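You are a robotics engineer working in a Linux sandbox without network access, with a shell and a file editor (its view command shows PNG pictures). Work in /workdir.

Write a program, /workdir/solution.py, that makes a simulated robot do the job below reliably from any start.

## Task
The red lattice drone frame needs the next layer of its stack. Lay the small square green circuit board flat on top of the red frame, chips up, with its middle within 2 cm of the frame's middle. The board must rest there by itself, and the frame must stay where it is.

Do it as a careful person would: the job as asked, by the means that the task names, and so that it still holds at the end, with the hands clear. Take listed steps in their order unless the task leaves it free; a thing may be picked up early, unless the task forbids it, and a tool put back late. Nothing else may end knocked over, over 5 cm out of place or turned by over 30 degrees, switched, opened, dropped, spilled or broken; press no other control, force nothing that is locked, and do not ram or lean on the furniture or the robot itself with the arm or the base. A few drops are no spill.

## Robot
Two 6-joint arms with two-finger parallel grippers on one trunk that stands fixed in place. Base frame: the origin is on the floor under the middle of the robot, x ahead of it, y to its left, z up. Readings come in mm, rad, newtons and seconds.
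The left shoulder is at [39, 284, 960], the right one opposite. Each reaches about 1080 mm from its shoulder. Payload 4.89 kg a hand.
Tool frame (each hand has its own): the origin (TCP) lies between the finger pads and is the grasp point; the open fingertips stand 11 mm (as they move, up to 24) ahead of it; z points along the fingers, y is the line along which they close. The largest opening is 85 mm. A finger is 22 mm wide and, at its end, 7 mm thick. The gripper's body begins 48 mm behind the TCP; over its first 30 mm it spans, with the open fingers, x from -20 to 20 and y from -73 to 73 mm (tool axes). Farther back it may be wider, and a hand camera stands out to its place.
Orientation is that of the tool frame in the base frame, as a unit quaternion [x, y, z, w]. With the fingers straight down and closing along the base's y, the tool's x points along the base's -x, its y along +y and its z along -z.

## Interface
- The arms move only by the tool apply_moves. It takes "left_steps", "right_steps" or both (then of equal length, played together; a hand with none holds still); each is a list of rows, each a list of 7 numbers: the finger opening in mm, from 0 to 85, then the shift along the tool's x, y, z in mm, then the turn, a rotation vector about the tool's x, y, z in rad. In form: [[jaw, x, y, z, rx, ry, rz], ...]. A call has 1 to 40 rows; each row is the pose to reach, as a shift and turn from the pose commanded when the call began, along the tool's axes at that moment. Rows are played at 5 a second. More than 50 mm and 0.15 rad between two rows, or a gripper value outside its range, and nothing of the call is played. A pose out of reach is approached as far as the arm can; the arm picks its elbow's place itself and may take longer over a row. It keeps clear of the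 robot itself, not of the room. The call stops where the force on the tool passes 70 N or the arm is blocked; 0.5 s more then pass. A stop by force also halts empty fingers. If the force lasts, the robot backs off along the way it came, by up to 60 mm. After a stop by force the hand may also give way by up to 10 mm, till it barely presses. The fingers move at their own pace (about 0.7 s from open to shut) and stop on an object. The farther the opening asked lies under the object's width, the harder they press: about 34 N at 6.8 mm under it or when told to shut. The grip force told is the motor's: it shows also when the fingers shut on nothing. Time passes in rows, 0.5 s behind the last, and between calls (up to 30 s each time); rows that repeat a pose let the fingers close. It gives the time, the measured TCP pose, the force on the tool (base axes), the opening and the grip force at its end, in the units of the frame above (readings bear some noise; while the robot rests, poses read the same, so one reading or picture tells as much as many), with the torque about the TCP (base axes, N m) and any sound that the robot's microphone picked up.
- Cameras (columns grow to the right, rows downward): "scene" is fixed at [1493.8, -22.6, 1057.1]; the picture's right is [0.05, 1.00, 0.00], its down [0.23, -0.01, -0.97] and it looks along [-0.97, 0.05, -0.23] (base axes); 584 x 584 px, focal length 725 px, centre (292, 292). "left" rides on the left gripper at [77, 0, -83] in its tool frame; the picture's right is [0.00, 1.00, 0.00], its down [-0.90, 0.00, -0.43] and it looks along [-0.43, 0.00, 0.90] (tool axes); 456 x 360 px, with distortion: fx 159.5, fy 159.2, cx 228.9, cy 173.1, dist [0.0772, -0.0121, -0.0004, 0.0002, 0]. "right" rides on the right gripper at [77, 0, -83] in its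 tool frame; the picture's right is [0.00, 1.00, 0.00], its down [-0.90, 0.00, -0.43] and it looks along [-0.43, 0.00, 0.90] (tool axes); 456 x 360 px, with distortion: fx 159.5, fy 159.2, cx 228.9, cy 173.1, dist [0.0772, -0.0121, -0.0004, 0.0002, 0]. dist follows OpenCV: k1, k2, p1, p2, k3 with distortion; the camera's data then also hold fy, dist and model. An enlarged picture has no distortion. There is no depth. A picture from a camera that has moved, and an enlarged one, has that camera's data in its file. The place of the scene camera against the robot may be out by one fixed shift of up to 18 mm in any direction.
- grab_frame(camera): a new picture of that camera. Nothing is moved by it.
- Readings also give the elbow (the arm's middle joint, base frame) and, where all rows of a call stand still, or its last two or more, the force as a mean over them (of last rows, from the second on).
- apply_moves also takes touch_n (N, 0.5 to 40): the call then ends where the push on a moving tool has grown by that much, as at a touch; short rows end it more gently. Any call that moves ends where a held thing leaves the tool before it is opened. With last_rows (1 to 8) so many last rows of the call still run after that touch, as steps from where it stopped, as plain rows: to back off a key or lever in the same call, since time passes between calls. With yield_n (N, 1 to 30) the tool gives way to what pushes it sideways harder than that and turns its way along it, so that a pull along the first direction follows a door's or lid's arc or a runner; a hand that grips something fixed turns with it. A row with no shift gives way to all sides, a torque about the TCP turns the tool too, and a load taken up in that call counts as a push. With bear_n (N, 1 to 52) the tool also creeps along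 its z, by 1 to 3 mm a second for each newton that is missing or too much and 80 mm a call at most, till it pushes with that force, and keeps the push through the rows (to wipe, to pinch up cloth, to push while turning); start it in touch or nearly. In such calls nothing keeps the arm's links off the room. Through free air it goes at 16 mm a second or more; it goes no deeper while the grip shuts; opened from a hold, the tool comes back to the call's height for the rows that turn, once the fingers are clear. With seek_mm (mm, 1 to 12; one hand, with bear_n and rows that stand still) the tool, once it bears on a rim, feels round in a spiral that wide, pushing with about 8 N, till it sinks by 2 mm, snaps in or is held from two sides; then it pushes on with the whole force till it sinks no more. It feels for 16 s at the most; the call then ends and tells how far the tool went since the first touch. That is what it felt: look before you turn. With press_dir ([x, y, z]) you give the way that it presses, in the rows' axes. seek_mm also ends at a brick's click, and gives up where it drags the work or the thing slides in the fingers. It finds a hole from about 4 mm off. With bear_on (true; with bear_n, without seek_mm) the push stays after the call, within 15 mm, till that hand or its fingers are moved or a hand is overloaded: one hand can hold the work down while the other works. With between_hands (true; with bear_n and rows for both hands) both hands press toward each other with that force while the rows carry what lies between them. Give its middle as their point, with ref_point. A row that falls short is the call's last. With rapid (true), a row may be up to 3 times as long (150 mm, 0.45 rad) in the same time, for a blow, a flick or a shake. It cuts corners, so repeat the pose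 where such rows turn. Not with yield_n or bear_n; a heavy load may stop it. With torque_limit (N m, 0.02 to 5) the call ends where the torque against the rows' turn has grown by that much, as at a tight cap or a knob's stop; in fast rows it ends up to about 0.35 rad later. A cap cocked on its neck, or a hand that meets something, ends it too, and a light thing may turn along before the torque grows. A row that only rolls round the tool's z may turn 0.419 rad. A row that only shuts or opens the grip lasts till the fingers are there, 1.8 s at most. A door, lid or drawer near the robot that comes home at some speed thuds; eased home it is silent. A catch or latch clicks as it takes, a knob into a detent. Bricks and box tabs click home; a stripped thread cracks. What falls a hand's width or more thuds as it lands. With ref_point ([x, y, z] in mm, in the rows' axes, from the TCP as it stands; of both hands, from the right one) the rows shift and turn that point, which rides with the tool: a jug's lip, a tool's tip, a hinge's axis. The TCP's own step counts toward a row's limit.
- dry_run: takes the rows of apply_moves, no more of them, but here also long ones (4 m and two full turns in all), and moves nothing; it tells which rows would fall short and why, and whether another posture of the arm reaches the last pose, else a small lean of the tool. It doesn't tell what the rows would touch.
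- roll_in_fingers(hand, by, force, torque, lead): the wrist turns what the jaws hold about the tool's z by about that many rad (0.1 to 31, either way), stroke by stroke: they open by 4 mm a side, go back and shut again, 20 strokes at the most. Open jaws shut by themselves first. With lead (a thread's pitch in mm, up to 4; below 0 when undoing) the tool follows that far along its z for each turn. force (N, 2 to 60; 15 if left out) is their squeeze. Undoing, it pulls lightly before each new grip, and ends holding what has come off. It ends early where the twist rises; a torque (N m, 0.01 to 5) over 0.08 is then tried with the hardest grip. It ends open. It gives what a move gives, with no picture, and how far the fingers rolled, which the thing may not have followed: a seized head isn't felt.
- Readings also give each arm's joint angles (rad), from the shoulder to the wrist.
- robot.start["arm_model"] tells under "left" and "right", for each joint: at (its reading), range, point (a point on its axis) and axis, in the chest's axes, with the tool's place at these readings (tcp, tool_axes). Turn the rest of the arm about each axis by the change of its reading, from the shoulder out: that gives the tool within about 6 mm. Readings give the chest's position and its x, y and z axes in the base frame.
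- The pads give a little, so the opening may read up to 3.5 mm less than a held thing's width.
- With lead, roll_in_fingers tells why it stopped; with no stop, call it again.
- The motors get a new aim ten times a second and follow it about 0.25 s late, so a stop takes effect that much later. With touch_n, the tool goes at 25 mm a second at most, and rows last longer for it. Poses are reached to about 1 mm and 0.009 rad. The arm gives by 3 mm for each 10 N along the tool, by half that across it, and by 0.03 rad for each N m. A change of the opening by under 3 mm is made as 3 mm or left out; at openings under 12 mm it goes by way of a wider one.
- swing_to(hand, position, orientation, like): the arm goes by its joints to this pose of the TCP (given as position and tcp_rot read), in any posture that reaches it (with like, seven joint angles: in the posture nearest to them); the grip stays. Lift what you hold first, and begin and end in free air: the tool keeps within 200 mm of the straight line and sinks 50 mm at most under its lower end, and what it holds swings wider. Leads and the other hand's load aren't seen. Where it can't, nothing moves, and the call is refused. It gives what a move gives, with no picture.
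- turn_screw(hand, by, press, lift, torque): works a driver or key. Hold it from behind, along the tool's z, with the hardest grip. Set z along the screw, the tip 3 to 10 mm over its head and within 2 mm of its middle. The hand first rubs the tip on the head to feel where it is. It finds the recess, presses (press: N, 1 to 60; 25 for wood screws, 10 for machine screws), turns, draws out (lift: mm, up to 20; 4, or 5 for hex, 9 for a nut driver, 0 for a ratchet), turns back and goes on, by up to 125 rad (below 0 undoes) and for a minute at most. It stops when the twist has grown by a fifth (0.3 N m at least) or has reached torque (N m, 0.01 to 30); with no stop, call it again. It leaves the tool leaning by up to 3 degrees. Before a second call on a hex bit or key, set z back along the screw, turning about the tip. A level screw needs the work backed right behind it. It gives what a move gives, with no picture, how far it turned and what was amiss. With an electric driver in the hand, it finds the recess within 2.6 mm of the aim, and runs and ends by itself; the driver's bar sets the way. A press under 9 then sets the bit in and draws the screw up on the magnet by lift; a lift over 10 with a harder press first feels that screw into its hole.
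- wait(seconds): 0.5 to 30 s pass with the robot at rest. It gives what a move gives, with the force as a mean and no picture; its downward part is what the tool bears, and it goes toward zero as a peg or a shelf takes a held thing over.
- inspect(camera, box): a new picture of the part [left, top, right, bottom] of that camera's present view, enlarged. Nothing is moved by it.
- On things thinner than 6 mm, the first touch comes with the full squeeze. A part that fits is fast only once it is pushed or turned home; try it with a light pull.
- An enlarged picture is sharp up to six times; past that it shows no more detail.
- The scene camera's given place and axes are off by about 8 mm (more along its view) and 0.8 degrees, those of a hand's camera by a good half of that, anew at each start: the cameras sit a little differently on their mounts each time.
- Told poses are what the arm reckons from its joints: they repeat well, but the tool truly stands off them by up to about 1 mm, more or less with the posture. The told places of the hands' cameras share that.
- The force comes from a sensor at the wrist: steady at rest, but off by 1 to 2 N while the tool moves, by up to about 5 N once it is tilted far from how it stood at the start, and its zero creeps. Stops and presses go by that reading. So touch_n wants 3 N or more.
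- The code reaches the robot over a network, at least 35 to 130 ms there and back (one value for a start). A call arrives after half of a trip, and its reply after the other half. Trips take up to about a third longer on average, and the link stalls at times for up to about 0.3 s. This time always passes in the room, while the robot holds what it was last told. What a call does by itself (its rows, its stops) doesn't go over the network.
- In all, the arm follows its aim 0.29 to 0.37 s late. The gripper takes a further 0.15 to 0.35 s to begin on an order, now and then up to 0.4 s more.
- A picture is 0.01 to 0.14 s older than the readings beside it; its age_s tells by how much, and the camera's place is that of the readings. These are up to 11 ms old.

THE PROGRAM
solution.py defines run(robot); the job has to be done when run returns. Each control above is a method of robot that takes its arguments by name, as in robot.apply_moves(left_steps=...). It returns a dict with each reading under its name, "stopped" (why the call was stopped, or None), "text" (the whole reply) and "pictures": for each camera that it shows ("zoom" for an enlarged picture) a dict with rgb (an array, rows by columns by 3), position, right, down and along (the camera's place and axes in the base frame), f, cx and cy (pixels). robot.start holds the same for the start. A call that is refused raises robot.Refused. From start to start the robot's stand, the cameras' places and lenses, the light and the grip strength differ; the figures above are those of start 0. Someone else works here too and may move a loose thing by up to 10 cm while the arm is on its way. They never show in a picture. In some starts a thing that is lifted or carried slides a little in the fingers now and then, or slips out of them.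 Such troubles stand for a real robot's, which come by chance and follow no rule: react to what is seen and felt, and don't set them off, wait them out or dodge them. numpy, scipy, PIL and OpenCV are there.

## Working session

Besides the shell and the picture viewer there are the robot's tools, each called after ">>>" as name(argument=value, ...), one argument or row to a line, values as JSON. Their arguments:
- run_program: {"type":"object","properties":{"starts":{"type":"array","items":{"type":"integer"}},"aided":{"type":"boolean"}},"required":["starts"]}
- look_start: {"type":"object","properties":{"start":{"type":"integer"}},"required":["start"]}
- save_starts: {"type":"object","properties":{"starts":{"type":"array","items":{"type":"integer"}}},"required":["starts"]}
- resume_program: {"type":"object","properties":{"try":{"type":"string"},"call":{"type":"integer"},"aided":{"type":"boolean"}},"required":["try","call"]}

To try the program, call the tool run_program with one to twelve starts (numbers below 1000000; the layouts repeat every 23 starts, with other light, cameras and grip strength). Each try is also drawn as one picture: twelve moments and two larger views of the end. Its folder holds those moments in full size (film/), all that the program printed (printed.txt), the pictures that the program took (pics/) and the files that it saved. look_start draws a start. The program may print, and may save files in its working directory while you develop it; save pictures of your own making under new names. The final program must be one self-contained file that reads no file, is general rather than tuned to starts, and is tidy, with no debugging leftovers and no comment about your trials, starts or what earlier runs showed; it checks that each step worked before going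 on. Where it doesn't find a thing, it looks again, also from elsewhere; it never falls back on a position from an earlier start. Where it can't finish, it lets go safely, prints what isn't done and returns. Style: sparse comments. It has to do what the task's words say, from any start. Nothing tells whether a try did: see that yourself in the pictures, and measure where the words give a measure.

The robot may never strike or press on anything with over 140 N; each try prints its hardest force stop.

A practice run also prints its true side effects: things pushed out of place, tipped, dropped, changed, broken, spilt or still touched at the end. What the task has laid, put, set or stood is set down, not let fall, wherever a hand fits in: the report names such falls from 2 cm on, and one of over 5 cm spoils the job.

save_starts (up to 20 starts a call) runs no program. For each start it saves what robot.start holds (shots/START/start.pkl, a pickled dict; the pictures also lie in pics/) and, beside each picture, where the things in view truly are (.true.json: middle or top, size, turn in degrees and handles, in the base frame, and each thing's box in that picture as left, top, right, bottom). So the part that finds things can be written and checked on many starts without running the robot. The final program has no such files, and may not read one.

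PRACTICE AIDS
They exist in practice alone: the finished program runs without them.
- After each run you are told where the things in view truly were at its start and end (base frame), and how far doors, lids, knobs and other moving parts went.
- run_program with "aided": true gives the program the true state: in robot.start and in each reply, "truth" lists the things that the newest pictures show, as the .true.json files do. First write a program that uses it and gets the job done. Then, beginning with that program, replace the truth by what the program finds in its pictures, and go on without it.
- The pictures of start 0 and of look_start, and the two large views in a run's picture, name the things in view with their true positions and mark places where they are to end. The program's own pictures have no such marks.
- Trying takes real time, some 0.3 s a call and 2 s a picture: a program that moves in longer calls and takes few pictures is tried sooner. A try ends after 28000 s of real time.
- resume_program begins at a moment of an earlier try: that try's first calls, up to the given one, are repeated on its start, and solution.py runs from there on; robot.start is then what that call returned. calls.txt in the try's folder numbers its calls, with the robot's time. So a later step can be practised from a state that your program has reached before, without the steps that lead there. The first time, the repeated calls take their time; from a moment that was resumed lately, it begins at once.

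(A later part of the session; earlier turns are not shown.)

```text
truly, at the end (base frame, mm): speed controller board middle [870.0, 173.0, 791.0], turned 45.0 degrees; red printed frame middle [875.0, 171.0, 769.0], turned 0.0 degrees; nut tray middle [525.0, 420.0, 758.0], turned 0.0 degrees; hex driver middle [570.0, 281.0, 759.0], turned 88.0 degrees; hex driver middle [535.0, 271.0, 759.0], turned 92.0 degrees; nut driver middle [500.0, 252.0, 759.0], turned 86.0 degrees; grey case zip middle [782.0, 285.0, 771.0], slid to -0.0 (shut 0.0, open 143.0); rear left ducted propeller middle [847.0, 410.0, 780.0], turned to 0.0 degrees (shut 0.0, open 360.0); rear right ducted propeller middle [846.0, 331.0, 780.0], turned to 0.0 degrees (shut 0.0, open 360.0)
truly, parts that move: black case lid turns from 0 (shut) to 180 (open) degrees: 180 at the start, 180 to 180 on the way, 180 at the end; black case zip slides from 0 (shut) to 98 (open) mm: 0 at the start, 0 to 0 on the way, 0 at the end; rear right motor turns from 0 (shut) to 360 (open) degrees: 0 at the start, 0 to 0 on the way, 0 at the end; grey case zip slides from 0 (shut) to 143 (open) mm: -0 at the start, -0 to -0 on the way, -0 at the end; kitchen scale tare button slides from 0 (shut) to 2 (open) mm: -0 at the start, -0 to -0 on the way, -0 at the end; rear right ducted propeller turns from 0 (shut) to 360 (open) degrees: 0 at the start, 0 to 0 on the way, 0 at the end; rear left ducted propeller turns from 0 (shut) to 360 (open) degrees: 0 at the start, 0 to 0 on the way, 0 at the end; front right ducted propeller turns from 0 (shut) to 360 (open) degrees: 0 at the start, 0 to 0 on the way, 0 at the end
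Done: the board lies on top of the frame.

start 9: the program ran to its end; ended at 84 s after 55 calls; force stops 0; side effects: none; picture: runs/008_start9/film.png
truly, at the start (base frame, mm): speed controller board middle [820.0, -200.0, 753.0], turned 0.0 degrees; red printed frame middle [875.0, 121.0, 769.0], turned 0.0 degrees; grey case zip middle [782.0, 235.0, 771.0], slid to -0.0 (shut 0.0, open 143.0); rear right ducted propeller middle [846.0, 281.0, 780.0], turned to 0.0 degrees (shut 0.0, open 360.0); black case lid middle [653.0, -191.0, 761.0], turned to 180.0 degrees (shut 0.0, open 180.0); rear left ducted propeller middle [847.0, 360.0, 780.0], turned to 0.0 degrees (shut 0.0, open 360.0); ducted mini drone middle [869.0, 320.0, 783.0], turned -1.0 degrees; grey case middle [853.0, 328.0, 767.0], turned 1.0 degrees; front right ducted propeller middle [901.0, 281.0, 780.0], turned to 0.0 degrees (shut 0.0, open 360.0); hex driver middle [570.0, 231.0, 759.0], turned 88.0 degrees; front left ducted propeller middle [901.0, 359.0, 780.0], turned to 0.0 degrees (shut 0.0, open 360.0); failed print middle [771.0, 120.0, 757.0], turned 0.0 degrees; hex driver middle [535.0, 221.0, 759.0], turned 92.0 degrees; nut tray middle [525.0, 370.0, 758.0], turned 0.0 degrees; rolled wrist strap middle [702.0, -99.0, 762.0], turned -6.0 degrees; nut driver middle [500.0, 202.0, 759.0], turned 86.0 degrees
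truly, at the end (base frame, mm): speed controller board middle [871.0, 123.0, 791.0], turned 45.0 degrees; red printed frame middle [875.0, 121.0, 769.0], turned 0.0 degrees; kitchen scale tare button middle [508.0, 453.0, 769.0], slid to -0.0 (shut 0.0, open 2.0); kitchen scale middle [570.0, 495.0, 759.0], turned -90.0 degrees; nut tray middle [525.0, 370.0, 758.0], turned 0.0 degrees; flight battery middle [525.0, 650.0, 765.0], turned 90.0 degrees; flight battery middle [595.0, 630.0, 765.0], turned 90.0 degrees; hex driver middle [570.0, 231.0, 759.0], turned 88.0 degrees; hex driver middle [535.0, 221.0, 759.0], turned 92.0 degrees; nut driver middle [500.0, 202.0, 759.0], turned 86.0 degrees; black case lid middle [653.0, -191.0, 761.0], turned to 180.0 degrees (shut 0.0, open 180.0); grey case lid middle [851.0, 507.0, 760.0], turned to 180.0 degrees (shut 0.0, open 180.0); rear left ducted propeller middle [847.0, 360.0, 780.0], turned to 0.0 degrees (shut 0.0, open 360.0); grey case zip middle [782.0, 235.0, 771.0], slid to -0.0 (shut 0.0, open 143.0); grey case middle [853.0, 328.0, 767.0], turned 1.0 degrees; rear right ducted propeller middle [846.0, 281.0, 780.0], turned to 0.0 degrees (shut 0.0, open 360.0)
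truly, parts that move: grey case zip slides from 0 (shut) to 143 (open) mm: -0 at the start, -0 to -0 on the way, -0 at the end; rear right ducted propeller turns from 0 (shut) to 360 (open) degrees: 0 at the start, 0 to 0 on the way, 0 at the end; black case lid turns from 0 (shut) to 180 (open) degrees: 180 at the start, 180 to 180 on the way, 180 at the end; rear left ducted propeller turns from 0 (shut) to 360 (open) degrees: 0 at the start, 0 to 0 on the way, 0 at the end; front right ducted propeller turns from 0 (shut) to 360 (open) degrees: 0 at the start, 0 to 0 on the way, 0 at the end; front left ducted propeller turns from 0 (shut) to 360 (open) degrees: 0 at the start, 0 to 0 on the way, 0 at the end; kitchen scale tare button slides from 0 (shut) to 2 (open) mm: -0 at the start, -0 to -0 on the way, -0 at the end; front left yellow propeller turns from 0 (shut) to 360 (open) degrees: 0 at the start, 0 to 0 on the way, 0 at the end
Setback: the board did not come to rest at the height expected
Done: the board lies on top of the frame.

start 10: the program ran to its end; ended at 78 s after 62 calls; force stops 0; side effects: esc board was dropped, not set down; speed controller board was let fall 5 cm into its place; picture: runs/008_start10/film.png
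truly, at the start (base frame, mm): speed controller board middle [820.0, -100.0, 753.0], turned 0.0 degrees; red printed frame middle [875.0, 221.0, 769.0], turned 0.0 degrees; grey case zip middle [782.0, 335.0, 771.0], slid to -0.0 (shut 0.0, open 143.0); hex driver middle [570.0, 331.0, 759.0], turned 88.0 degrees; black case lid middle [653.0, -91.0, 761.0], turned to 180.0 degrees (shut 0.0, open 180.0); hex driver middle [535.0, 321.0, 759.0], turned 92.0 degrees; rear right ducted propeller middle [846.0, 381.0, 780.0], turned to 0.0 degrees (shut 0.0, open 360.0); failed print middle [771.0, 220.0, 757.0], turned 0.0 degrees; nut driver middle [500.0, 302.0, 759.0], turned 86.0 degrees; rear left ducted propeller middle [847.0, 460.0, 780.0], turned to 0.0 degrees (shut 0.0, open 360.0); black case zip middle [627.0, 121.0, 770.0], slid to 0.0 (shut 0.0, open 98.0); record button middle [735.0, 124.0, 771.0], slid to -0.0 (shut 0.0, open 2.0); ducted mini drone middle [869.0, 420.0, 783.0], turned -1.0 degrees; action camera middle [732.0, 134.0, 762.0], turned -20.0 degrees; nut tray middle [525.0, 470.0, 758.0], turned 0.0 degrees; grey case middle [853.0, 428.0, 767.0], turned 1.0 degrees
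truly, at the end (base frame, mm): speed controller board middle [814.0, -107.0, 752.0], turned 0.0 degrees; red printed frame middle [875.0, 221.0, 769.0], turned 0.0 degrees; nut tray middle [525.0, 470.0, 758.0], turned 0.0 degrees; hex driver middle [570.0, 331.0, 759.0], turned 88.0 degrees; hex driver middle [535.0, 321.0, 759.0], turned 92.0 degrees; nut driver middle [500.0, 302.0, 759.0], turned 86.0 degrees; grey case zip middle [782.0, 335.0, 771.0], slid to -0.0 (shut 0.0, open 143.0); rear right ducted propeller middle [846.0, 381.0, 780.0], turned to 0.0 degrees (shut 0.0, open 360.0); grey case middle [853.0, 428.0, 767.0], turned 1.0 degrees; ducted mini drone middle [869.0, 420.0, 783.0], turned -1.0 degrees
truly, parts that move: grey case zip slides from 0 (shut) to 143 (open) mm: -0 at the start, -0 to -0 on the way, -0 at the end; black case lid turns from 0 (shut) to 180 (open) degrees: 180 at the start, 180 to 180 on the way, 180 at the end; rear right ducted propeller turns from 0 (shut) to 360 (open) degrees: 0 at the start, 0 to 0 on the way, 0 at the end; rear left ducted propeller turns from 0 (shut) to 360 (open) degrees: 0 at the start, 0 to 0 on the way, 0 at the end; black case zip slides from 0 (shut) to 98 (open) mm: 0 at the start, 0 to 0 on the way, 0 at the end; record button slides from 0 (shut) to 2 (open) mm: -0 at the start, -0 to -0 on the way, -0 at the end; front right ducted propeller turns from 0 (shut) to 360 (open) degrees: 0 at the start, 0 to 0 on the way, 0 at the end; rear left motor turns from 0 (shut) to 360 (open) degrees: -0 at the start, -0 to -0 on the way, -0 at the end
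Setback: the board left the fingers
Setback: the board lies chips down
Setback: the board lies chips down
Setback: the board lies chips down
Setback: the board lies chips down
Setback: the board lies chips down
Setback: the board lies chips down
Setback: the board lies chips down
Setback: the board lies chips down
Setback: the board lies chips down
Not done: the board does not lie on the frame.

start 11: the program ran to its end; ended at 89 s after 58 calls; force stops 0; side effects: none; picture: runs/008_start11/film.png
truly, at the start (base frame, mm): speed controller board middle [820.0, -150.0, 753.0], turned 0.0 degrees; red printed frame middle [875.0, 171.0, 769.0], turned 0.0 degrees; black case lid middle [653.0, -141.0, 761.0], turned to 180.0 degrees (shut 0.0, open 180.0); grey case zip middle [782.0, 285.0, 771.0], slid to -0.0 (shut 0.0, open 143.0); rear right ducted propeller middle [846.0, 331.0, 780.0], turned to 0.0 degrees (shut 0.0, open 360.0); hex driver middle [570.0, 281.0, 759.0], turned 88.0 degrees; rear left ducted propeller middle [847.0, 410.0, 780.0], turned to 0.0 degrees (shut 0.0, open 360.0); failed print middle [771.0, 170.0, 757.0], turned 0.0 degrees; ducted mini drone middle [869.0, 370.0, 783.0], turned -1.0 degrees; grey case middle [853.0, 378.0, 767.0], turned 1.0 degrees; mini drone power button middle [905.0, 370.0, 794.0], slid to -0.0 (shut 0.0, open 2.0); front right ducted propeller middle [901.0, 331.0, 780.0], turned to 0.0 degrees (shut 0.0, open 360.0); rolled wrist strap middle [702.0, -49.0, 762.0], turned -6.0 degrees; hex driver middle [535.0, 271.0, 759.0], turned 92.0 degrees; front left ducted propeller middle [901.0, 409.0, 780.0], turned to 0.0 degrees (shut 0.0, open 360.0); black case middle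 [675.0, -5.0, 766.0], turned -6.0 degrees
truly, at the end (base frame, mm): speed controller board middle [870.0, 173.0, 791.0], turned 45.0 degrees; red printed frame middle [875.0, 171.0, 769.0], turned 0.0 degrees; hex driver middle [570.0, 281.0, 759.0], turned 88.0 degrees; hex driver middle [535.0, 271.0, 759.0], turned 92.0 degrees; nut driver middle [500.0, 252.0, 759.0], turned 86.0 degrees; grey case zip middle [782.0, 285.0, 771.0], slid to -0.0 (shut 0.0, open 143.0); rear left ducted propeller middle [847.0, 410.0, 780.0], turned to 0.0 degrees (shut 0.0, open 360.0); rear right ducted propeller middle [846.0, 331.0, 780.0], turned to 0.0 degrees (shut 0.0, open 360.0); grey case middle [853.0, 378.0, 767.0], turned 1.0 degrees; black case lid middle [653.0, -141.0, 761.0], turned to 180.0 degrees (shut 0.0, open 180.0)
truly, parts that move: black case lid turns from 0 (shut) to 180 (open) degrees: 180 at the start, 180 to 180 on the way, 180 at the end; grey case zip slides from 0 (shut) to 143 (open) mm: -0 at the start, -0 to -0 on the way, -0 at the end; rear right ducted propeller turns from 0 (shut) to 360 (open) degrees: 0 at the start, 0 to 0 on the way, 0 at the end; rear left ducted propeller turns from 0 (shut) to 360 (open) degrees: 0 at the start, 0 to 0 on the way, 0 at the end; mini drone power button slides from 0 (shut) to 2 (open) mm: -0 at the start, -0 to -0 on the way, -0 at the end; front right ducted propeller turns from 0 (shut) to 360 (open) degrees: 0 at the start, 0 to 0 on the way, 0 at the end; front left ducted propeller turns from 0 (shut) to 360 (open) degrees: 0 at the start, 0 to 0 on the way, 0 at the end; record button slides from 0 (shut) to 2 (open) mm: -0 at the start, -0 to -0 on the way, -0 at the end
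Setback: the board did not come to rest at the height expected
Done: the board lies on top of the frame.

start 13: the program ran to its end; ended at 120 s after 96 calls; force stops 0; side effects: none; picture: runs/008_start13/film.png
truly, at the start (base frame, mm): speed controller board middle [820.0, -100.0, 753.0], turned 0.0 degrees; red printed frame middle [875.0, 221.0, 769.0], turned 0.0 degrees; hex driver middle [570.0, 331.0, 759.0], turned 88.0 degrees; hex driver middle [535.0, 321.0, 759.0], turned 92.0 degrees; nut driver middle [500.0, 302.0, 759.0], turned 86.0 degrees; black case lid middle [653.0, -91.0, 761.0], turned to 180.0 degrees (shut 0.0, open 180.0); nut tray middle [525.0, 470.0, 758.0], turned 0.0 degrees; black case zip middle [627.0, 121.0, 770.0], slid to 0.0 (shut 0.0, open 98.0); grey case zip middle [782.0, 335.0, 771.0], slid to -0.0 (shut 0.0, open 143.0); rolled wrist strap middle [702.0, 1.0, 762.0], turned -6.0 degrees; failed print middle [771.0, 220.0, 757.0], turned 0.0 degrees; black case middle [675.0, 45.0, 766.0], turned -6.0 degrees; kitchen scale tare button middle [508.0, 553.0, 769.0], slid to -0.0 (shut 0.0, open 2.0); record button middle [735.0, 124.0, 771.0], slid to -0.0 (shut 0.0, open 2.0); action camera middle [732.0, 134.0, 762.0], turned -20.0 degrees; lens hood middle [704.0, 54.0, 765.0], turned -6.0 degrees
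truly, at the end (base frame, mm): speed controller board middle [798.0, -42.0, 760.0], turned 31.0 degrees; red printed frame middle [875.0, 221.0, 769.0], turned 0.0 degrees; hex driver middle [570.0, 331.0, 759.0], turned 88.0 degrees; hex driver middle [535.0, 321.0, 759.0], turned 92.0 degrees; nut driver middle [500.0, 302.0, 759.0], turned 86.0 degrees; grey case zip middle [782.0, 335.0, 771.0], slid to -0.0 (shut 0.0, open 143.0); grey case middle [853.0, 428.0, 767.0], turned 1.0 degrees; ducted mini drone middle [869.0, 420.0, 783.0], turned -1.0 degrees
truly, parts that move: black case lid turns from 0 (shut) to 180 (open) degrees: 180 at the start, 180 to 180 on the way, 180 at the end; black case zip slides from 0 (shut) to 98 (open) mm: 0 at the start, 0 to 0 on the way, 0 at the end; grey case zip slides from 0 (shut) to 143 (open) mm: -0 at the start, -0 to -0 on the way, -0 at the end; kitchen scale tare button slides from 0 (shut) to 2 (open) mm: -0 at the start, -0 to -0 on the way, -0 at the end; record button slides from 0 (shut) to 2 (open) mm: -0 at the start, -0 to -0 on the way, -0 at the end; rear right ducted propeller turns from 0 (shut) to 360 (open) degrees: 0 at the start, 0 to 0 on the way, 0 at the end; front right ducted propeller turns from 0 (shut) to 360 (open) degrees: 0 at the start, 0 to 0 on the way, 0 at the end; rear left ducted propeller turns from 0 (shut) to 360 (open) degrees: 0 at the start, 0 to 0 on the way, 0 at the end
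Setback: the board left the fingers
Setback: the board left the fingers
Setback: the board left the fingers
Setback: the board is out of reach
Setback: the board is out of reach
Setback: the board is out of reach
Setback: the board is out of reach
Setback: the board is out of reach
Setback: the board is out of reach
Setback: the board is out of reach
Not done: the board does not lie on the frame.

start 14: the program ran to its end; ended at 89 s after 60 calls; force stops 0; side effects: none; picture: runs/008_start14/film.png
truly, at the start (base frame, mm): speed controller board middle [820.0, -150.0, 753.0], turned 0.0 degrees; red printed frame middle [875.0, 171.0, 769.0], turned 0.0 degrees; black case lid middle [653.0, -141.0, 761.0], turned to 180.0 degrees (shut 0.0, open 180.0); grey case zip middle [782.0, 285.0, 771.0], slid to -0.0 (shut 0.0, open 143.0); hex driver middle [570.0, 281.0, 759.0], turned 88.0 degrees; hex driver middle [535.0, 271.0, 759.0], turned 92.0 degrees; rear right ducted propeller middle [846.0, 331.0, 780.0], turned to 0.0 degrees (shut 0.0, open 360.0); failed print middle [771.0, 170.0, 757.0], turned 0.0 degrees; nut driver middle [500.0, 252.0, 759.0], turned 86.0 degrees; rolled wrist strap middle [702.0, -49.0, 762.0], turned -6.0 degrees; nut tray middle [525.0, 420.0, 758.0], turned 0.0 degrees; black case zip middle [627.0, 71.0, 770.0], slid to 0.0 (shut 0.0, open 98.0); rear left ducted propeller middle [847.0, 410.0, 780.0], turned to 0.0 degrees (shut 0.0, open 360.0); action camera middle [732.0, 84.0, 762.0], turned -20.0 degrees; black case middle [675.0, -5.0, 766.0], turned -6.0 degrees; ducted mini drone middle [869.0, 370.0, 783.0], turned -1.0 degrees
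truly, at the end (base frame, mm): speed controller board middle [870.0, 172.0, 791.0], turned 46.0 degrees; red printed frame middle [875.0, 171.0, 769.0], turned 0.0 degrees; nut tray middle [525.0, 420.0, 758.0], turned 0.0 degrees; kitchen scale middle [570.0, 545.0, 759.0], turned -90.0 degrees; flight battery middle [595.0, 680.0, 765.0], turned 90.0 degrees; flight battery middle [525.0, 700.0, 765.0], turned 90.0 degrees; hex driver middle [570.0, 281.0, 759.0], turned 88.0 degrees; hex driver middle [535.0, 271.0, 759.0], turned 92.0 degrees; nut driver middle [500.0, 252.0, 759.0], turned 86.0 degrees; flight battery middle [665.0, 720.0, 765.0], turned 90.0 degrees; grey case zip middle [782.0, 285.0, 771.0], slid to -0.0 (shut 0.0, open 143.0); rear left ducted propeller middle [847.0, 410.0, 780.0], turned to 0.0 degrees (shut 0.0, open 360.0); grey case lid middle [851.0, 557.0, 760.0], turned to 180.0 degrees (shut 0.0, open 180.0); rear right ducted propeller middle [846.0, 331.0, 780.0], turned to 0.0 degrees (shut 0.0, open 360.0)
truly, parts that move: black case lid turns from 0 (shut) to 180 (open) degrees: 180 at the start, 180 to 180 on the way, 180 at the end; grey case zip slides from 0 (shut) to 143 (open) mm: -0 at the start, -0 to -0 on the way, -0 at the end; rear right ducted propeller turns from 0 (shut) to 360 (open) degrees: 0 at the start, 0 to 0 on the way, 0 at the end; black case zip slides from 0 (shut) to 98 (open) mm: 0 at the start, 0 to 0 on the way, 0 at the end; rear left ducted propeller turns from 0 (shut) to 360 (open) degrees: 0 at the start, 0 to 0 on the way, 0 at the end; front right ducted propeller turns from 0 (shut) to 360 (open) degrees: 0 at the start, 0 to 0 on the way, 0 at the end; front left ducted propeller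 turns from 0 (shut) to 360 (open) degrees: 0 at the start, 0 to 0 on the way, 0 at the end; rear left motor turns from 0 (shut) to 360 (open) degrees: -0 at the start, -0 to -0 on the way, -0 at the end
Setback: the board did not come to rest at the height expected
Done: the board lies on top of the frame.

start 15: the program crashed; ended at 41 s after 30 calls; force stops 0; side effects: esc board is still touched; picture: runs/008_start15/film.png
truly, at the start (base frame, mm): speed controller board middle [820.0, -150.0, 753.0], turned 0.0 degrees; red printed frame middle [875.0, 171.0, 769.0], turned 0.0 degrees; hex driver middle [570.0, 281.0, 759.0], turned 88.0 degrees; hex driver middle [535.0, 271.0, 759.0], turned 92.0 degrees; nut driver middle [500.0, 252.0, 759.0], turned 86.0 degrees; black case lid middle [653.0, -141.0, 761.0], turned to 180.0 degrees (shut 0.0, open 180.0); black case zip middle [627.0, 71.0, 770.0], slid to 0.0 (shut 0.0, open 98.0); nut tray middle [525.0, 420.0, 758.0], turned 0.0 degrees; propeller nut middle [907.0, -159.0, 787.0], turned 0.0 degrees; clockwise green propeller middle [917.0, -154.0, 780.0], turned 0.0 degrees; rear right motor middle [907.0, -159.0, 772.0], turned to 0.0 degrees (shut 0.0, open 360.0); grey case zip middle [782.0, 285.0, 771.0], slid to -0.0 (shut 0.0, open 143.0); failed print middle [771.0, 170.0, 757.0], turned 0.0 degrees; action camera middle [732.0, 84.0, 762.0], turned -20.0 degrees; rolled wrist strap middle [702.0, -49.0, 762.0], turned -6.0 degrees; kitchen scale tare button middle [508.0, 503.0, 769.0], slid to -0.0 (shut 0.0, open 2.0)
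truly, at the end (base frame, mm): speed controller board middle [684.0, 179.0, 753.0], turned 44.0 degrees; red printed frame middle [875.0, 171.0, 769.0], turned 0.0 degrees; failed print middle [771.0, 170.0, 757.0], turned 0.0 degrees; action camera middle [732.0, 84.0, 762.0], turned -20.0 degrees; black case zip middle [627.0, 71.0, 770.0], slid to 0.0 (shut 0.0, open 98.0); record button middle [735.0, 74.0, 771.0], slid to -0.0 (shut 0.0, open 2.0); hex driver middle [570.0, 281.0, 759.0], turned 88.0 degrees; hex driver middle [535.0, 271.0, 759.0], turned 92.0 degrees; grey case zip middle [782.0, 285.0, 771.0], slid to -0.0 (shut 0.0, open 143.0); lens hood middle [704.0, 4.0, 765.0], turned -6.0 degrees; black case middle [675.0, -5.0, 766.0], turned -6.0 degrees; nut driver middle [500.0, 252.0, 759.0], turned 86.0 degrees; rolled wrist strap middle [702.0, -49.0, 762.0], turned -6.0 degrees; rear right ducted propeller middle [846.0, 331.0, 780.0], turned to 0.0 degrees (shut 0.0, open 360.0); olive printed frame middle [824.0, -28.0, 762.0], turned 0.0 degrees; grey case middle [853.0, 378.0, 767.0], turned 1.0 degrees
truly, parts that move: black case lid turns from 0 (shut) to 180 (open) degrees: 180 at the start, 180 to 180 on the way, 180 at the end; black case zip slides from 0 (shut) to 98 (open) mm: 0 at the start, 0 to 0 on the way, 0 at the end; rear right motor turns from 0 (shut) to 360 (open) degrees: 0 at the start, 0 to 0 on the way, 0 at the end; grey case zip slides from 0 (shut) to 143 (open) mm: -0 at the start, -0 to -0 on the way, -0 at the end; kitchen scale tare button slides from 0 (shut) to 2 (open) mm: -0 at the start, -0 to -0 on the way, -0 at the end; rear right ducted propeller turns from 0 (shut) to 360 (open) degrees: 0 at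 the start, 0 to 0 on the way, 0 at the end; rear left ducted propeller turns from 0 (shut) to 360 (open) degrees: 0 at the start, 0 to 0 on the way, 0 at the end; front right ducted propeller turns from 0 (shut) to 360 (open) degrees: 0 at the start, 0 to 0 on the way, 0 at the end
Setback: the board did not come to rest at the height expected
Traceback (most recent call last):
  File "solution.py", line 685, in run
    if self.step():
       ~~~~~~~~~^^
  File "solution.py", line 670, in step
    self.set_aside(hand, spot)
    ~~~~~~~~~~~~~~^^^^^^^^^^^^
  File "solution.py", line 619, in set_aside
    self.set_down(hand, goal, 7)
    ~~~~~~~~~~~~~^^^^^^^^^^^^^^^
  File "solution.py", line 608, in set_down
    raise Setback("the board did not come to rest at the height expected")
<run_path>.Setback: the board did not come to rest at the height expected

During handling of the above exception, another exception occurred:

Traceback (most recent call last):
  File "solution.py", line 737, in run
    _run(spy)
    ~~~~^^^^^
  File "solution.py", line 698, in run
    Job(robot).run()
    ~~~~~~~~~~~~~~^^
  File "solution.py", line 690, in run
    self.recover()
    ~~~~~~~~~~~~^^
  File "solution.py", line 676, in recover
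    self.set_aside(hand, self.bare_spot(hand.pose))
    ~~~~~~~~~~~~~~^^^^^^^^^^^^^^^^^^^^^^^^^^^^^^^^^
  File "solution.py", line 619, in set_aside
    self.set_down(hand, goal, 7)
    ~~~~~~~~~~~~~^^^^^^^^^^^^^^^
  File "solution.py", line 608, in set_down
    raise Setback("the board did not come to rest at the height expected")
<run_path>.Setback: the board did not come to rest at the height expected

start 16: the program ran to its end; ended at 90 s after 61 calls; force stops 0; side effects: none; picture: runs/008_start16/film.png
truly, at the start (base frame, mm): speed controller board middle [820.0, -150.0, 753.0], turned 0.0 degrees; red printed frame middle [875.0, 171.0, 769.0], turned 0.0 degrees; black case lid middle [653.0, -141.0, 761.0], turned to 180.0 degrees (shut 0.0, open 180.0); rear left ducted propeller middle [847.0, 410.0, 780.0], turned to 0.0 degrees (shut 0.0, open 360.0); grey case zip middle [782.0, 285.0, 771.0], slid to -0.0 (shut 0.0, open 143.0); rear right ducted propeller middle [846.0, 331.0, 780.0], turned to 0.0 degrees (shut 0.0, open 360.0); ducted mini drone middle [869.0, 370.0, 783.0], turned -1.0 degrees; grey case middle [853.0, 378.0, 767.0], turned 1.0 degrees; front left ducted propeller middle [901.0, 409.0, 780.0], turned to 0.0 degrees (shut 0.0, open 360.0); rolled wrist strap middle [702.0, -49.0, 762.0], turned -6.0 degrees; front right ducted propeller middle [901.0, 331.0, 780.0], turned to 0.0 degrees (shut 0.0, open 360.0); nut tray middle [525.0, 420.0, 758.0], turned 0.0 degrees; black case middle [675.0, -5.0, 766.0], turned -6.0 degrees; hex driver middle [570.0, 281.0, 759.0], turned 88.0 degrees; kitchen scale middle [570.0, 545.0, 759.0], turned -90.0 degrees; kitchen scale tare button middle [508.0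, 503.0, 769.0], slid to -0.0 (shut 0.0, open 2.0)
truly, at the end (base frame, mm): speed controller board middle [870.0, 172.0, 791.0], turned 46.0 degrees; red printed frame middle [875.0, 171.0, 769.0], turned 0.0 degrees; kitchen scale tare button middle [508.0, 503.0, 769.0], slid to -0.0 (shut 0.0, open 2.0); kitchen scale middle [570.0, 545.0, 759.0], turned -90.0 degrees; nut tray middle [525.0, 420.0, 758.0], turned 0.0 degrees; hex driver middle [570.0, 281.0, 759.0], turned 88.0 degrees; hex driver middle [535.0, 271.0, 759.0], turned 92.0 degrees; nut driver middle [500.0, 252.0, 759.0], turned 86.0 degrees; grey case zip middle [782.0, 285.0, 771.0], slid to -0.0 (shut 0.0, open 143.0); rear left ducted propeller middle [847.0, 410.0, 780.0], turned to 0.0 degrees (shut 0.0, open 360.0)
truly, parts that move: black case lid turns from 0 (shut) to 180 (open) degrees: 180 at the start, 180 to 180 on the way, 180 at the end; rear left ducted propeller turns from 0 (shut) to 360 (open) degrees: 0 at the start, 0 to 0 on the way, 0 at the end; grey case zip slides from 0 (shut) to 143 (open) mm: -0 at the start, -0 to -0 on the way, -0 at the end; rear right ducted propeller turns from 0 (shut) to 360 (open) degrees: 0 at the start, 0 to 0 on the way, 0 at the end; front left ducted propeller turns from 0 (shut) to 360 (open) degrees: 0 at the start, 0 to 0 on the way, 0 at the end; front right ducted propeller turns from 0 (shut) to 360 (open) degrees: 0 at the start, 0 to 0 on the way, 0 at the end; kitchen scale tare button slides from 0 (shut) to 2 (open) mm: -0 at the start, -0 to -0 on the way, -0 at the end; grey case lid turns from 0 (shut) to 180 (open) degrees: 180 at the start, 180 to 180 on the way, 180 at the end
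Setback: the board did not come to rest at the height expected
Done: the board lies on top of the frame.

start 17: the program ran to its end; ended at 80 s after 54 calls; force stops 0; side effects: none; picture: runs/008_start17/film.png
truly, at the start (base frame, mm): speed controller board middle [820.0, -150.0, 753.0], turned 0.0 degrees; red printed frame middle [875.0, 171.0, 769.0], turned 0.0 degrees; grey case zip middle [782.0, 285.0, 771.0], slid to -0.0 (shut 0.0, open 143.0); black case lid middle [653.0, -141.0, 761.0], turned to 180.0 degrees (shut 0.0, open 180.0); rear right ducted propeller middle [846.0, 331.0, 780.0], turned to 0.0 degrees (shut 0.0, open 360.0); hex driver middle [570.0, 281.0, 759.0], turned 88.0 degrees; failed print middle [771.0, 170.0, 757.0], turned 0.0 degrees; hex driver middle [535.0, 271.0, 759.0], turned 92.0 degrees; rear left ducted propeller middle [847.0, 410.0, 780.0], turned to 0.0 degrees (shut 0.0, open 360.0); ducted mini drone middle [869.0, 370.0, 783.0], turned -1.0 degrees; grey case middle [853.0, 378.0, 767.0], turned 1.0 degrees; front right ducted propeller middle [901.0, 331.0, 780.0], turned to 0.0 degrees (shut 0.0, open 360.0); rolled wrist strap middle [702.0, -49.0, 762.0], turned -6.0 degrees; nut driver middle [500.0, 252.0, 759.0], turned 86.0 degrees; action camera middle [732.0, 84.0, 762.0], turned -20.0 degrees; record button middle [735.0, 74.0, 771.0], slid to -0.0 (shut 0.0, open 2.0)
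truly, at the end (base frame, mm): speed controller board middle [870.0, 172.0, 791.0], turned 45.0 degrees; red printed frame middle [875.0, 171.0, 769.0], turned 0.0 degrees; kitchen scale tare button middle [508.0, 503.0, 769.0], slid to -0.0 (shut 0.0, open 2.0); nut tray middle [525.0, 420.0, 758.0], turned 0.0 degrees; kitchen scale middle [570.0, 545.0, 759.0], turned -90.0 degrees; flight battery middle [595.0, 680.0, 765.0], turned 90.0 degrees; flight battery middle [525.0, 700.0, 765.0], turned 90.0 degrees; hex driver middle [570.0, 281.0, 759.0], turned 88.0 degrees; hex driver middle [535.0, 271.0, 759.0], turned 92.0 degrees; nut driver middle [500.0, 252.0, 759.0], turned 86.0 degrees; flight battery middle [665.0, 720.0, 765.0], turned 90.0 degrees; grey case zip middle [782.0, 285.0, 771.0], slid to -0.0 (shut 0.0, open 143.0); rear left ducted propeller middle [847.0, 410.0, 780.0], turned to 0.0 degrees (shut 0.0, open 360.0); grey case lid middle [851.0, 557.0, 760.0], turned to 180.0 degrees (shut 0.0, open 180.0); rear right ducted propeller middle [846.0, 331.0, 780.0], turned to 0.0 degrees (shut 0.0, open 360.0); grey case middle [853.0, 378.0, 767.0], turned 1.0 degrees
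truly, parts that move: grey case zip slides from 0 (shut) to 143 (open) mm: -0 at the start, -0 to -0 on the way, -0 at the end; black case lid turns from 0 (shut) to 180 (open) degrees: 180 at the start, 180 to 180 on the way, 180 at the end; rear right ducted propeller turns from 0 (shut) to 360 (open) degrees: 0 at the start, 0 to 0 on the way, 0 at the end; rear left ducted propeller turns from 0 (shut) to 360 (open) degrees: 0 at the start, 0 to 0 on the way, 0 at the end; front right ducted propeller turns from 0 (shut) to 360 (open) degrees: 0 at the start, 0 to 0 on the way, 0 at the end; record button slides from 0 (shut) to 2 (open) mm: -0 at the start, -0 to -0 on the way, -0 at the end; front left ducted propeller turns from 0 (shut) to 360 (open) degrees: 0 at the start, 0 to 0 on the way, 0 at the end; grey case lid turns from 0 (shut) to 180 (open) degrees: 180 at the start, 180 to 180 on the way, 180 at the end
Done: the board lies on top of the frame.
```

```bash
cd /workdir && sed -n 1,32p runs/008_start10/log.txt | cut -c1-220; echo ------; sed -n 1,75p runs/008_start13/log.txt | cut -c1-220
```

```text
    TRUTH speed [820.0, -100.0, 753.0] 0.0 0 [750.0, 756.0]
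    TRUTH red p [875.0, 221.0, 769.0] 0.0 0 [749.0, 790.0]
play right [ 538.9 -153.2 1019.9] [ 538.9 -153.3 1020. ] 85.2 0.0 [0.0, 0.0, -0.6] 3 1.4 None None
play right [ 509.9 -479.9 1019.9] [ 510.1 -480.3 1019.4] 85.2 0.1 [0.6, 1.0, 0.5] 13 4.7 None None
play left [ 760.9  235.6 1019.9] [ 761.4  235.4 1019.8] 85.2 0.2 [-0.4, 0.9, 0.0] 6 6.6 None None
frame [880.6 224.  741.8] 0.41 (np.float64(1.0), np.float64(1.0))
play left [ 762.7 -116.5  871.8] [ 761.5 -116.5  871.8] 85.2 0.1 [-0.4, 1.3, 0.3] 15 10.7 None None
board left [827.8 -97.  740.9] [-180.     0.6] (True, np.float64(0.3090528205483025))
play left [ 509.9  480.1 1019.9] [ 509.7  479.7 1021. ] 85.2 0.0 [0.1, 0.4, -0.5] 26 16.9 None None
play right [ 804.1 -107.   871.8] [ 803.6 -106.8  872.1] 85.2 0.1 [0.6, -0.3, 0.0] 20 21.6 None None
board right [ 826.3 -101.3  743. ] [0.7 0.3] (True, np.float64(0.29228726705919833))
spot [680.  230.  741.8]
bare [(np.float64(-179.0), np.float32(1.0)), (np.float64(-89.0), np.float32(1.0))]
play right [ 826.3 -101.3  831.8] [ 826.5 -100.7  831.7] 68.4 0.1 [0.1, 0.2, -0.3] 6 23.8 None None
play right [ 826.3 -101.3  785.9] [ 826.7 -101.8  786.1] 68.0 0.2 [0.0, 0.4, 0.5] 3 25.1 None None
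pregrasp [ 825.1 -103.5  745.1] [0.5 0.8] [ 1.6 -1.6 24.1] (True, np.float64(0.31822418121578794))
play right [ 825.1 -103.5  788. ] [ 825.1 -103.6  787.7] 68.4 0.0 [0.6, 0.4, 0.2] 3 26.6 None None
pregrasp [ 825.1 -103.4  745. ] [0.5 0.5] [ 0.1  0.2 25.7] (True, np.float64(0.31058993990962286))
play right [ 825.1 -103.4  748. ] [ 825.1 -103.4  766.7] 68.4 0.6 [0.1, -0.1, 0.8] 15 29.5 stopped in row 11 (right hand): the force on the tool changed by as much as was asked; the commanded pose now lies on the row's l
    TRUTH speed [820.0, -104.0, 753.0] 1.0 0 [750.0, 756.0]
play right [ 825.1 -103.4  772.1] [ 824.8 -103.6  772.2] 42.0 39.8 [0.1, 0.1, -0.6] 6 32.1 None None
in hand right [-0.5 -4.  27.1] [ 0.2  0.7 -0.8] (True, np.float64(0.3212327704871877))
    TRUTH speed [820.0, -104.0, 804.0] 1.0 0 [802.0, 807.0]
play right [ 824.8 -103.6  824.2] [ 824.7 -103.3  823.9] 42.0 40.0 [0.0, -0.2, -0.1] 6 34.2 None None
in hand right [-0.3  0.2 22.7] [ 0.6  0.3 -0.5] (True, np.float64(0.3105307972370122))
in hand right [-0.3  0.2 22.7] [ 0.5  0.4 -0.7] (True, np.float64(0.3074042859542804))
    TRUTH speed [814.0, -107.0, 752.0] 0.0 176 [748.0, 756.0]
play right [679.9 229.7 824.2] [811.  -72.1 823.7] 35.6 0.0 [0.6, -0.3, 0.1] 20 36.0 stopped in row 4 (right hand): the held thing left the tool; the commanded pose is now the measured one None
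PRINT Setback: the board left the fingers
play right [811.  -72.1 823.7] [810.9 -72.1 823.8] 56.4 0.0 [0.6, -0.7, -0.1] 6 38.5 None None
play right [810.9 -72.1 859.4] [811.2 -72.  859. ] 56.4 0.0 [0.0, 0.1, 0.2] 3 39.8 None None
play right [ 509.9 -479.9 1019.9] [ 509.8 -480.3 1019.8] 85.2 0.0 [0.6, 0.2, 0.3] 21 44.8 None None
------
    TRUTH speed [820.0, -100.0, 753.0] 0.0 0 [750.0, 756.0]
    TRUTH red p [875.0, 221.0, 769.0] 0.0 0 [749.0, 790.0]
play right [ 510.1 -479.9 1023.3] [ 509.8 -480.2 1023.1] 85.2 0.0 [0.4, 0.6, 0.1] 13 3.3 None None
play left [ 566.8  312.8 1023.3] [ 566.9  313.  1022.9] 85.2 0.0 [0.3, -0.1, -0.1] 3 4.6 None None
play left [ 758.2  247.5 1023.3] [ 757.7  247.3 1023.2] 85.2 0.0 [-0.1, -0.1, 0.0] 9 7.1 None None
frame [878.4 219.5 744.4] 0.9 (np.float64(1.0), np.float64(1.0))
play left [ 767.3 -106.3  874.4] [ 767.3 -105.6  873.7] 85.2 0.1 [-0.1, 0.2, 0.0] 15 11.2 None None
board left [ 823.5 -100.7  744.4] [-179.6    1. ] (True, np.float64(0.2535255316007007))
play left [ 510.1  480.1 1023.3] [ 510.4  480.2 1022. ] 85.2 0.1 [0.1, -0.4, -0.2] 25 17.1 None None
play right [ 800.2 -110.5  874.4] [ 799.7 -109.7  874.8] 85.2 0.0 [-0.3, 0.1, -0.2] 19 21.5 None None
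board right [821.7 -97.4 751.1] [0.5 0.9] (True, np.float64(0.2303415982214011))
spot [680.  225.  744.4]
bare [(np.float64(-179.0), np.float32(1.0)), (np.float64(-89.0), np.float32(1.0))]
play right [821.7 -97.4 834.4] [822.3 -98.  834.6] 68.4 0.1 [0.1, -0.3, 0.2] 6 23.7 None None
play right [821.7 -97.4 794.1] [821.2 -97.7 793.9] 68.1 0.1 [0.1, -0.1, 0.3] 3 24.9 None None
pregrasp [821.3 -97.6 753.3] [0.1 1.1] [-0.   0.2 23.7] (True, np.float64(0.2296472079564748))
play right [821.3 -97.6 756.2] [821.4 -97.8 766.9] 68.4 0.2 [0.2, -0.1, 1.2] 15 28.3 stopped in row 13 (right hand): the force on the tool changed by as much as was asked; the commanded pose now lies on the row's line, a
    TRUTH speed [820.0, -97.0, 753.0] 0.0 0 [750.0, 756.0]
play right [821.4 -97.8 772.3] [821.4 -97.3 772.2] 42.0 21.5 [0.1, -0.2, -0.1] 6 30.8 None None
in hand right [ 0.2  2.6 18.9] [ 0.5  0.6 -0.3] (True, np.float64(0.2720659101465373))
    TRUTH speed [820.0, -97.0, 804.0] 0.0 0 [801.0, 807.0]
play right [821.4 -97.3 824.2] [821.3 -97.4 823.7] 42.0 21.5 [0.0, -0.4, -0.6] 6 32.8 None None
in hand right [ 0.2  0.1 22.8] [ 0.3 -0.1 -0.5] (True, np.float64(0.22694307010668127))
    TRUTH speed [820.0, -97.0, 804.0] 0.0 0 [802.0, 807.0]
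in hand right [ 0.1  0.1 22.8] [ 0.3 -0.2 -0.5] (True, np.float64(0.2356734940545027))
    TRUTH speed [832.0, -79.0, 753.0] -61.0 0 [750.0, 756.0]
play right [680.1 225.  824.2] [801.  -50.5 823.7] 35.1 0.1 [0.1, -0.3, -0.1] 19 34.6 stopped in row 5 (right hand): the held thing left the tool; the commanded pose is now the measured one None
PRINT Setback: the board left the fingers
play right [801.  -50.5 823.7] [800.9 -50.3 823.7] 56.4 0.0 [-0.1, -0.2, 0.0] 6 36.7 None None
play right [800.9 -50.3 859.4] [800.7 -50.4 859.8] 56.4 0.2 [0.3, -0.2, -0.2] 3 38.0 None None
play right [ 510.1 -479.9 1023.3] [ 510.4 -480.2 1022.2] 85.2 0.1 [0.4, 0.2, -0.5] 21 42.9 None None
play left [779.7 -37.  879.4] [780.3 -36.9 878.4] 85.2 0.0 [0.0, 0.2, -0.3] 23 48.1 None None
board left [837.4 -81.3 743.2] [-59.7   0.9] (True, np.float64(0.25849789012971647))
play left [ 510.1  480.1 1023.3] [ 512.   481.1 1024.8] 85.2 0.0 [0.5, -0.7, -0.3] 23 53.6 None None
play right [811.5 -92.6 879.4] [811.5 -92.6 879.5] 85.2 0.1 [-0.1, 0.0, 0.3] 20 58.3 None None
board right [834.3 -79.3 749. ] [-60.5   2.3] (True, np.float64(0.2505454477981496))
spot [680.  225.  749.4]
bare [(np.float64(-151.0), np.float32(0.98)), (np.float64(119.0), np.float32(0.78)), (np.float64(-61.0), np.float32(0.78))]
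play right [834.3 -79.3 839.4] [834.1 -79.  839.6] 56.4 0.0 [-0.1, -0.1, 0.2] 3 59.8 None None
play right [834.3 -79.3 785. ] [834.3 -79.7 785.2] 56.4 0.2 [0.4, 0.0, 0.2] 3 61.1 None None
pregrasp [833.5 -78.5 749.6] [119.5   1.1] [ 0.2  1.5 15.5] (True, np.float64(0.22398649629836953))
play right [833.5 -78.5 765.7] [834.  -78.7 769.8] 56.4 0.0 [0.4, 0.4, 1.1] 7 63.4 stopped in row 7 (right hand): the force on the tool changed by as much as was asked; the commanded pose now lies on the row's line, as f
play right [834.  -78.7 772.1] [833.9 -78.6 772.5] 42.0 21.8 [0.1, 0.3, 0.5] 6 65.8 None None
in hand right [ 0.7 -0.4 22.6] [90.1  0.5 -0.2] (True, np.float64(0.23400749259782425))
    TRUTH speed [832.0, -79.0, 804.0] -61.0 0 [801.0, 807.0]
play right [833.9 -78.6 824.2] [834.1 -78.6 824. ] 42.0 21.1 [0.4, 0.1, -0.5] 6 67.9 None None
in hand right [ 1.  -0.2 22.6] [-89.8   0.6   0.1] (True, np.float64(0.21576598380186832))
in hand right [ 1.  -0.2 22.7] [-89.8   0.6   0.1] (True, np.float64(0.22034367355034506))
    TRUTH speed [785.0, -59.0, 753.0] 35.0 0 [750.0, 756.0]
play right [680.5 225.9 824.2] [780.2  28.4 823.4] 34.8 0.1 [0.5, 0.1, 0.0] 19 70.2 stopped in row 8 (right hand): the held thing left the tool; the commanded pose is now the measured one None
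PRINT Setback: the board left the fingers
play right [780.2  28.4 823.4] [780.1  28.6 823.4] 56.7 0.1 [0.4, -0.1, 0.0] 6 72.3 None None
play right [780.1  28.6 859.4] [779.9  28.3 859.9] 56.7 0.0 [0.2, 0.0, -0.3] 3 73.5 None None
play right [ 510.1 -479.9 1023.3] [ 509.6 -479.8 1023.6] 85.2 0.0 [0.4, 0.5, -0.2] 23 78.8 None None
play left [758.   40.5 879.4] [757.7  40.1 878.9] 85.2 0.1 [-0.2, 0.7, 0.0] 21 83.7 None None
board left [788.2 -61.5 746.9] [36.   2.9] (True, np.float64(0.3418342026625463))
spot [680.  225.  749.4]
bare [(np.float64(126.0), np.float32(0.57)), (np.float64(-144.0), np.float32(0.43))]
play left [788.2 -61.5 839.4] [787.6 -61.6 840.4] 68.4 0.1 [0.1, 0.4, 0.0] 7 86.1 None None
play left [788.2 -61.5 789.8] [788.7 -61.1 789.2] 68.4 0.1 [0.4, -0.3, 0.3] 3 87.3 None None
pregrasp [786.4 -60.9 747.3] [-143.9    2. ] [ 1.7 -1.8 25. ] (True, np.float64(0.2898286948893587))
play left [786.4 -60.9 790.2] [786.2 -61.7 790.4] 68.4 0.1 [0.5, 0.4, -0.4] 3 88.8 None None
pregrasp [786.5 -61.  747.4] [36.   2.1] [ 0.5  0.6 26. ] (True, np.float64(0.2907243218133254))
play left [786.5 -61.  750.4] [786.  -60.2 766.8] 68.4 0.2 [-0.1, -0.4, 0.8] 16 92.0 stopped in row 12 (left hand): the force on the tool changed by as much as was asked; the commanded pose now lies on the row's line, as
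    TRUTH speed [785.0, -60.0, 753.0] 36.0 0 [750.0, 756.0]
play left [786.  -60.2 772.2] [786.8 -61.2 772.3] 42.0 21.3 [0.1, 0.0, -0.5] 6 94.5 None None
in hand left [-0.  -0.  24.2] [90.5  2.4 -0.1] (True, np.float64(0.34625473133365303))
    TRUTH speed [785.0, -60.0, 805.0] 36.0 0 [802.0, 807.0]
play left [786.8 -61.2 824.3] [786.6 -60.9 824.1] 42.0 21.2 [0.0, 0.5, -0.7] 6 96.5 None None
in hand left [ 0.3  0.2 23. ] [-89.6   0.8  -0.4] (True, np.float64(0.2965078534995804))
in hand left [ 0.3  0.2 23. ] [90.6  0.6 -0.2] (True, np.float64(0.29771291250594667))
    TRUTH speed [797.0, -41.0, 759.0] 31.0 16 [750.0, 768.0]
play left [873.4 222.1 824.5] [819.2  44.8 825. ] 35.1 0.0 [0.0, -0.2, -0.2] 16 98.6 stopped in row 7 (left hand): the held thing left the tool; the commanded pose is now the measured one None
PRINT Setback: the board left the fingers
    TRUTH speed [798.0, -42.0, 760.0] 31.0 19 [750.0, 770.0]
```

```bash
cd /workdir && for s in 9 11 14 15 16; do echo == $s; grep -E "^(frame|in hand|set down|PRINT|pregrasp)|force on the tool" runs/008_start$s/log.txt | cut -c1-130 | head -14; done
```

```text
== 9
frame [878.4 119.8 741.9] 0.75 (np.float64(1.0), np.float64(1.0))
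pregrasp [ 820.4 -198.4  749.5] [0.1 1. ] [ 0.8 -0.2 24.6] (True, np.float64(0.2611826151733304))
play right [ 820.4 -198.4  752.4] [ 821.6 -198.1  766.8] 68.5 0.5 [-0.4, 0.0, 0.9] 15 20.6 stopped in row 12 (right hand): the for
in hand right [ 1.   1.2 23. ] [179.9   0.4  -0.2] (True, np.float64(0.2884554124980088))
in hand right [ 1.4  0.1 22.2] [179.7   0.1  -0.7] (True, np.float64(0.2101999617082446))
in hand right [ 1.2  0.1 22.4] [-0.2  0.  -0.6] (True, np.float64(0.21148551334339535))
play right [721.  185.6 757.3] [721.5 185.4 772.5] 42.0 23.9 [-0.5, -0.8, 1.6] 8 33.7 stopped in row 5 (right hand): the force on 
set down [ 0.5 -0.2  8.2] True
PRINT Setback: the board did not come to rest at the height expected
in hand right [ 0.7  0.5 23. ] [-0.2  0.3 -0.4] (True, np.float64(0.2274361055464374))
play right [725.9 185.2 765.7] [725.9 185.6 772.6] 42.0 22.9 [0.5, 0.4, 1.0] 8 40.3 stopped in row 8 (right hand): the force on th
set down [ 0.   0.4 -0.1] True
pregrasp [726.7 183.1 745. ] [-137.2    1.1] [ 0.4 -1.8 24.4] (True, np.float64(0.26271785680886756))
play left [726.7 183.1 747.9] [728.3 183.6 766. ] 68.5 0.1 [-0.5, -0.9, 1.6] 15 62.4 stopped in row 10 (left hand): the force on t
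== 11
frame [878.6 169.4 739.1] -0.16 (np.float64(0.9965156794425087), np.float64(1.0))
pregrasp [ 818.2 -148.5  749.2] [0.1 1. ] [ 4.8 -4.5 19.2] (True, np.float64(0.2791065076359878))
pregrasp [ 818.2 -148.3  748.9] [0.2 2.3] [ 0.2  0.6 26.1] (True, np.float64(0.2967806787832426))
play right [ 818.2 -148.3  751.9] [ 818.6 -148.4  766.5] 68.4 0.0 [0.3, 0.1, 1.4] 16 23.4 stopped in row 13 (right hand): the forc
in hand right [-0.4  2.1 23.2] [ 0.4  1.4 -0.2] (True, np.float64(0.3299922976997954))
in hand right [-0.1 -0.2 22.5] [ 0.2  0.8 -0.5] (True, np.float64(0.2846443340589546))
in hand right [-0.1 -0.2 22.6] [ 0.1  0.9 -0.6] (True, np.float64(0.29450314928451765))
play right [679.8 180.1 754.7] [679.7 180.2 772. ] 42.0 18.8 [0.5, 0.2, 0.5] 8 36.4 stopped in row 4 (right hand): the force on th
set down [-0.1  0.1 10.3] True
PRINT Setback: the board did not come to rest at the height expected
in hand right [ 0.1  0.8 22.8] [ 0.2  1.1 -0.3] (True, np.float64(0.30433132367220883))
play right [680.6 184.5 764.9] [681.2 185.1 772.1] 42.0 19.0 [0.2, -0.4, 0.7] 8 43.4 stopped in row 8 (right hand): the force on t
set down [0.6 0.6 0.2] True
pregrasp [684.4 184.6 743.4] [-136.2    1.9] [-0.5 -1.7 23.5] (True, np.float64(0.30539963431977396))
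== 14
frame [881.9 171.3 736.6] 1.06 (np.float64(1.0), np.float64(1.0))
pregrasp [ 818.7 -150.1  750.7] [-0.1  0.8] [ 1.   0.9 24.5] (True, np.float64(0.26503304935257893))
play right [ 818.7 -150.1  753.6] [ 819.3 -150.5  766.7] 68.4 0.3 [0.6, -0.3, 0.9] 15 21.3 stopped in row 12 (right hand): the for
in hand right [ 0.2 -0.2 21.9] [-0.4  0.7 -0.4] (True, np.float64(0.2713323175484977))
in hand right [ 0.4 -0.  23. ] [-0.5  0.4 -0.7] (True, np.float64(0.2540153233211555))
in hand right [ 0.4 -0.  23. ] [-0.5  0.4 -0.7] (True, np.float64(0.2597750664017683))
play right [685.3 175.3 752.7] [685.3 175.7 772.5] 42.0 44.1 [0.7, -0.3, 0.9] 8 33.8 stopped in row 3 (right hand): the force on t
set down [-0.   0.4 12.8] True
PRINT Setback: the board did not come to rest at the height expected
in hand right [-0.   0.  22.8] [-0.3  0.4 -0.2] (True, np.float64(0.2663348147861344))
play right [685.  179.9 765.6] [685.1 180.6 772.6] 42.0 43.6 [0.1, 0.2, 1.3] 8 40.5 stopped in row 8 (right hand): the force on th
set down [0.1 0.7 0. ] True
pregrasp [692.5 180.1 740. ] [44.2  1.8] [-0.7 -2.1 22.8] (True, np.float64(0.27643891631605855))
pregrasp [692.4 179.9 740. ] [-135.7    1.7] [ 0.2  0.  26.1] (True, np.float64(0.2739620189130905))
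== 15
frame [875.6 163.4 746.1] -0.24 (np.float64(1.0), np.float64(1.0))
pregrasp [ 810.7 -153.7  763.5] [179.6   1.3] [ 2.3  3.5 24.9] (True, np.float64(0.2793734433031047))
pregrasp [ 810.7 -154.2  764.1] [179.6   1.5] [-0.3 -0.4 25.4] (True, np.float64(0.2879200201490774))
in hand right [-0.5 -3.3  8.2] [179.6   1.   -0.6] (True, np.float64(0.2847400366596854))
in hand right [-0.5 -2.9  8.3] [179.6   0.4  -0.9] (True, np.float64(0.24447132684484765))
in hand right [-0.5 -2.9  8.3] [179.6   0.4  -0.9] (True, np.float64(0.24509610025796616))
play right [678.  172.1 747.4] [678.4 172.8 773. ] 42.0 23.9 [0.5, -1.1, 1.7] 10 35.4 stopped in row 3 (right hand): the force on 
set down [ 0.4  0.7 18.6] True
PRINT Setback: the board did not come to rest at the height expected
in hand right [-0.4 -2.4  8.6] [-0.3  1.  -0.3] (True, np.float64(0.25435331775851716))
play right [678.  171.4 747.7] [677.8 171.5 772.5] 42.0 24.2 [0.9, -1.2, 0.9] 9 41.2 stopped in row 3 (right hand): the force on t
set down [-0.2  0.1 17.8] True
== 16
frame [884.6 175.3 742.1] 1.21 (np.float64(1.0), np.float64(1.0))
pregrasp [ 822.5 -147.2  743.4] [179.6   0.5] [ 0.1 -2.  23. ] (True, np.float64(0.27913582774281837))
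play right [ 822.5 -147.2  746.3] [ 823.  -146.2  766.8] 68.2 0.4 [0.4, 0.1, 1.0] 14 22.2 stopped in row 9 (right hand): the force
in hand right [ 0.1  2.7 29.5] [179.9   1.2   0.8] (True, np.float64(0.327239707023041))
in hand right [ 0.4  0.  22.7] [179.8  -0.    0.6] (True, np.float64(0.28382157495362725))
in hand right [ 0.5  0.  22.7] [179.7  -0.    0.5] (True, np.float64(0.271032100682597))
play right [685.4 180.2 757.8] [686.  179.8 772.3] 42.0 18.2 [0.0, -0.1, 1.2] 8 34.5 stopped in row 5 (right hand): the force on t
set down [ 0.6 -0.4  7.5] True
PRINT Setback: the board did not come to rest at the height expected
in hand right [ 0.1  0.5 22.9] [-0.3  0.7  0.8] (True, np.float64(0.275507301388215))
play right [685.4 179.8 765.5] [686.2 180.1 772.3] 42.0 17.8 [-0.2, 0.1, 0.6] 8 41.4 stopped in row 8 (right hand): the force on t
set down [ 0.8  0.3 -0.2] True
pregrasp [692.6 177.3 745. ] [-135.5    1.2] [-2.9 -3.3 22.6] (True, np.float64(0.2472251870831718))
pregrasp [692.6 177.3 745.2] [-135.5    1.6] [-0.3 -0.1 26.5] (True, np.float64(0.27335978149329765))
```

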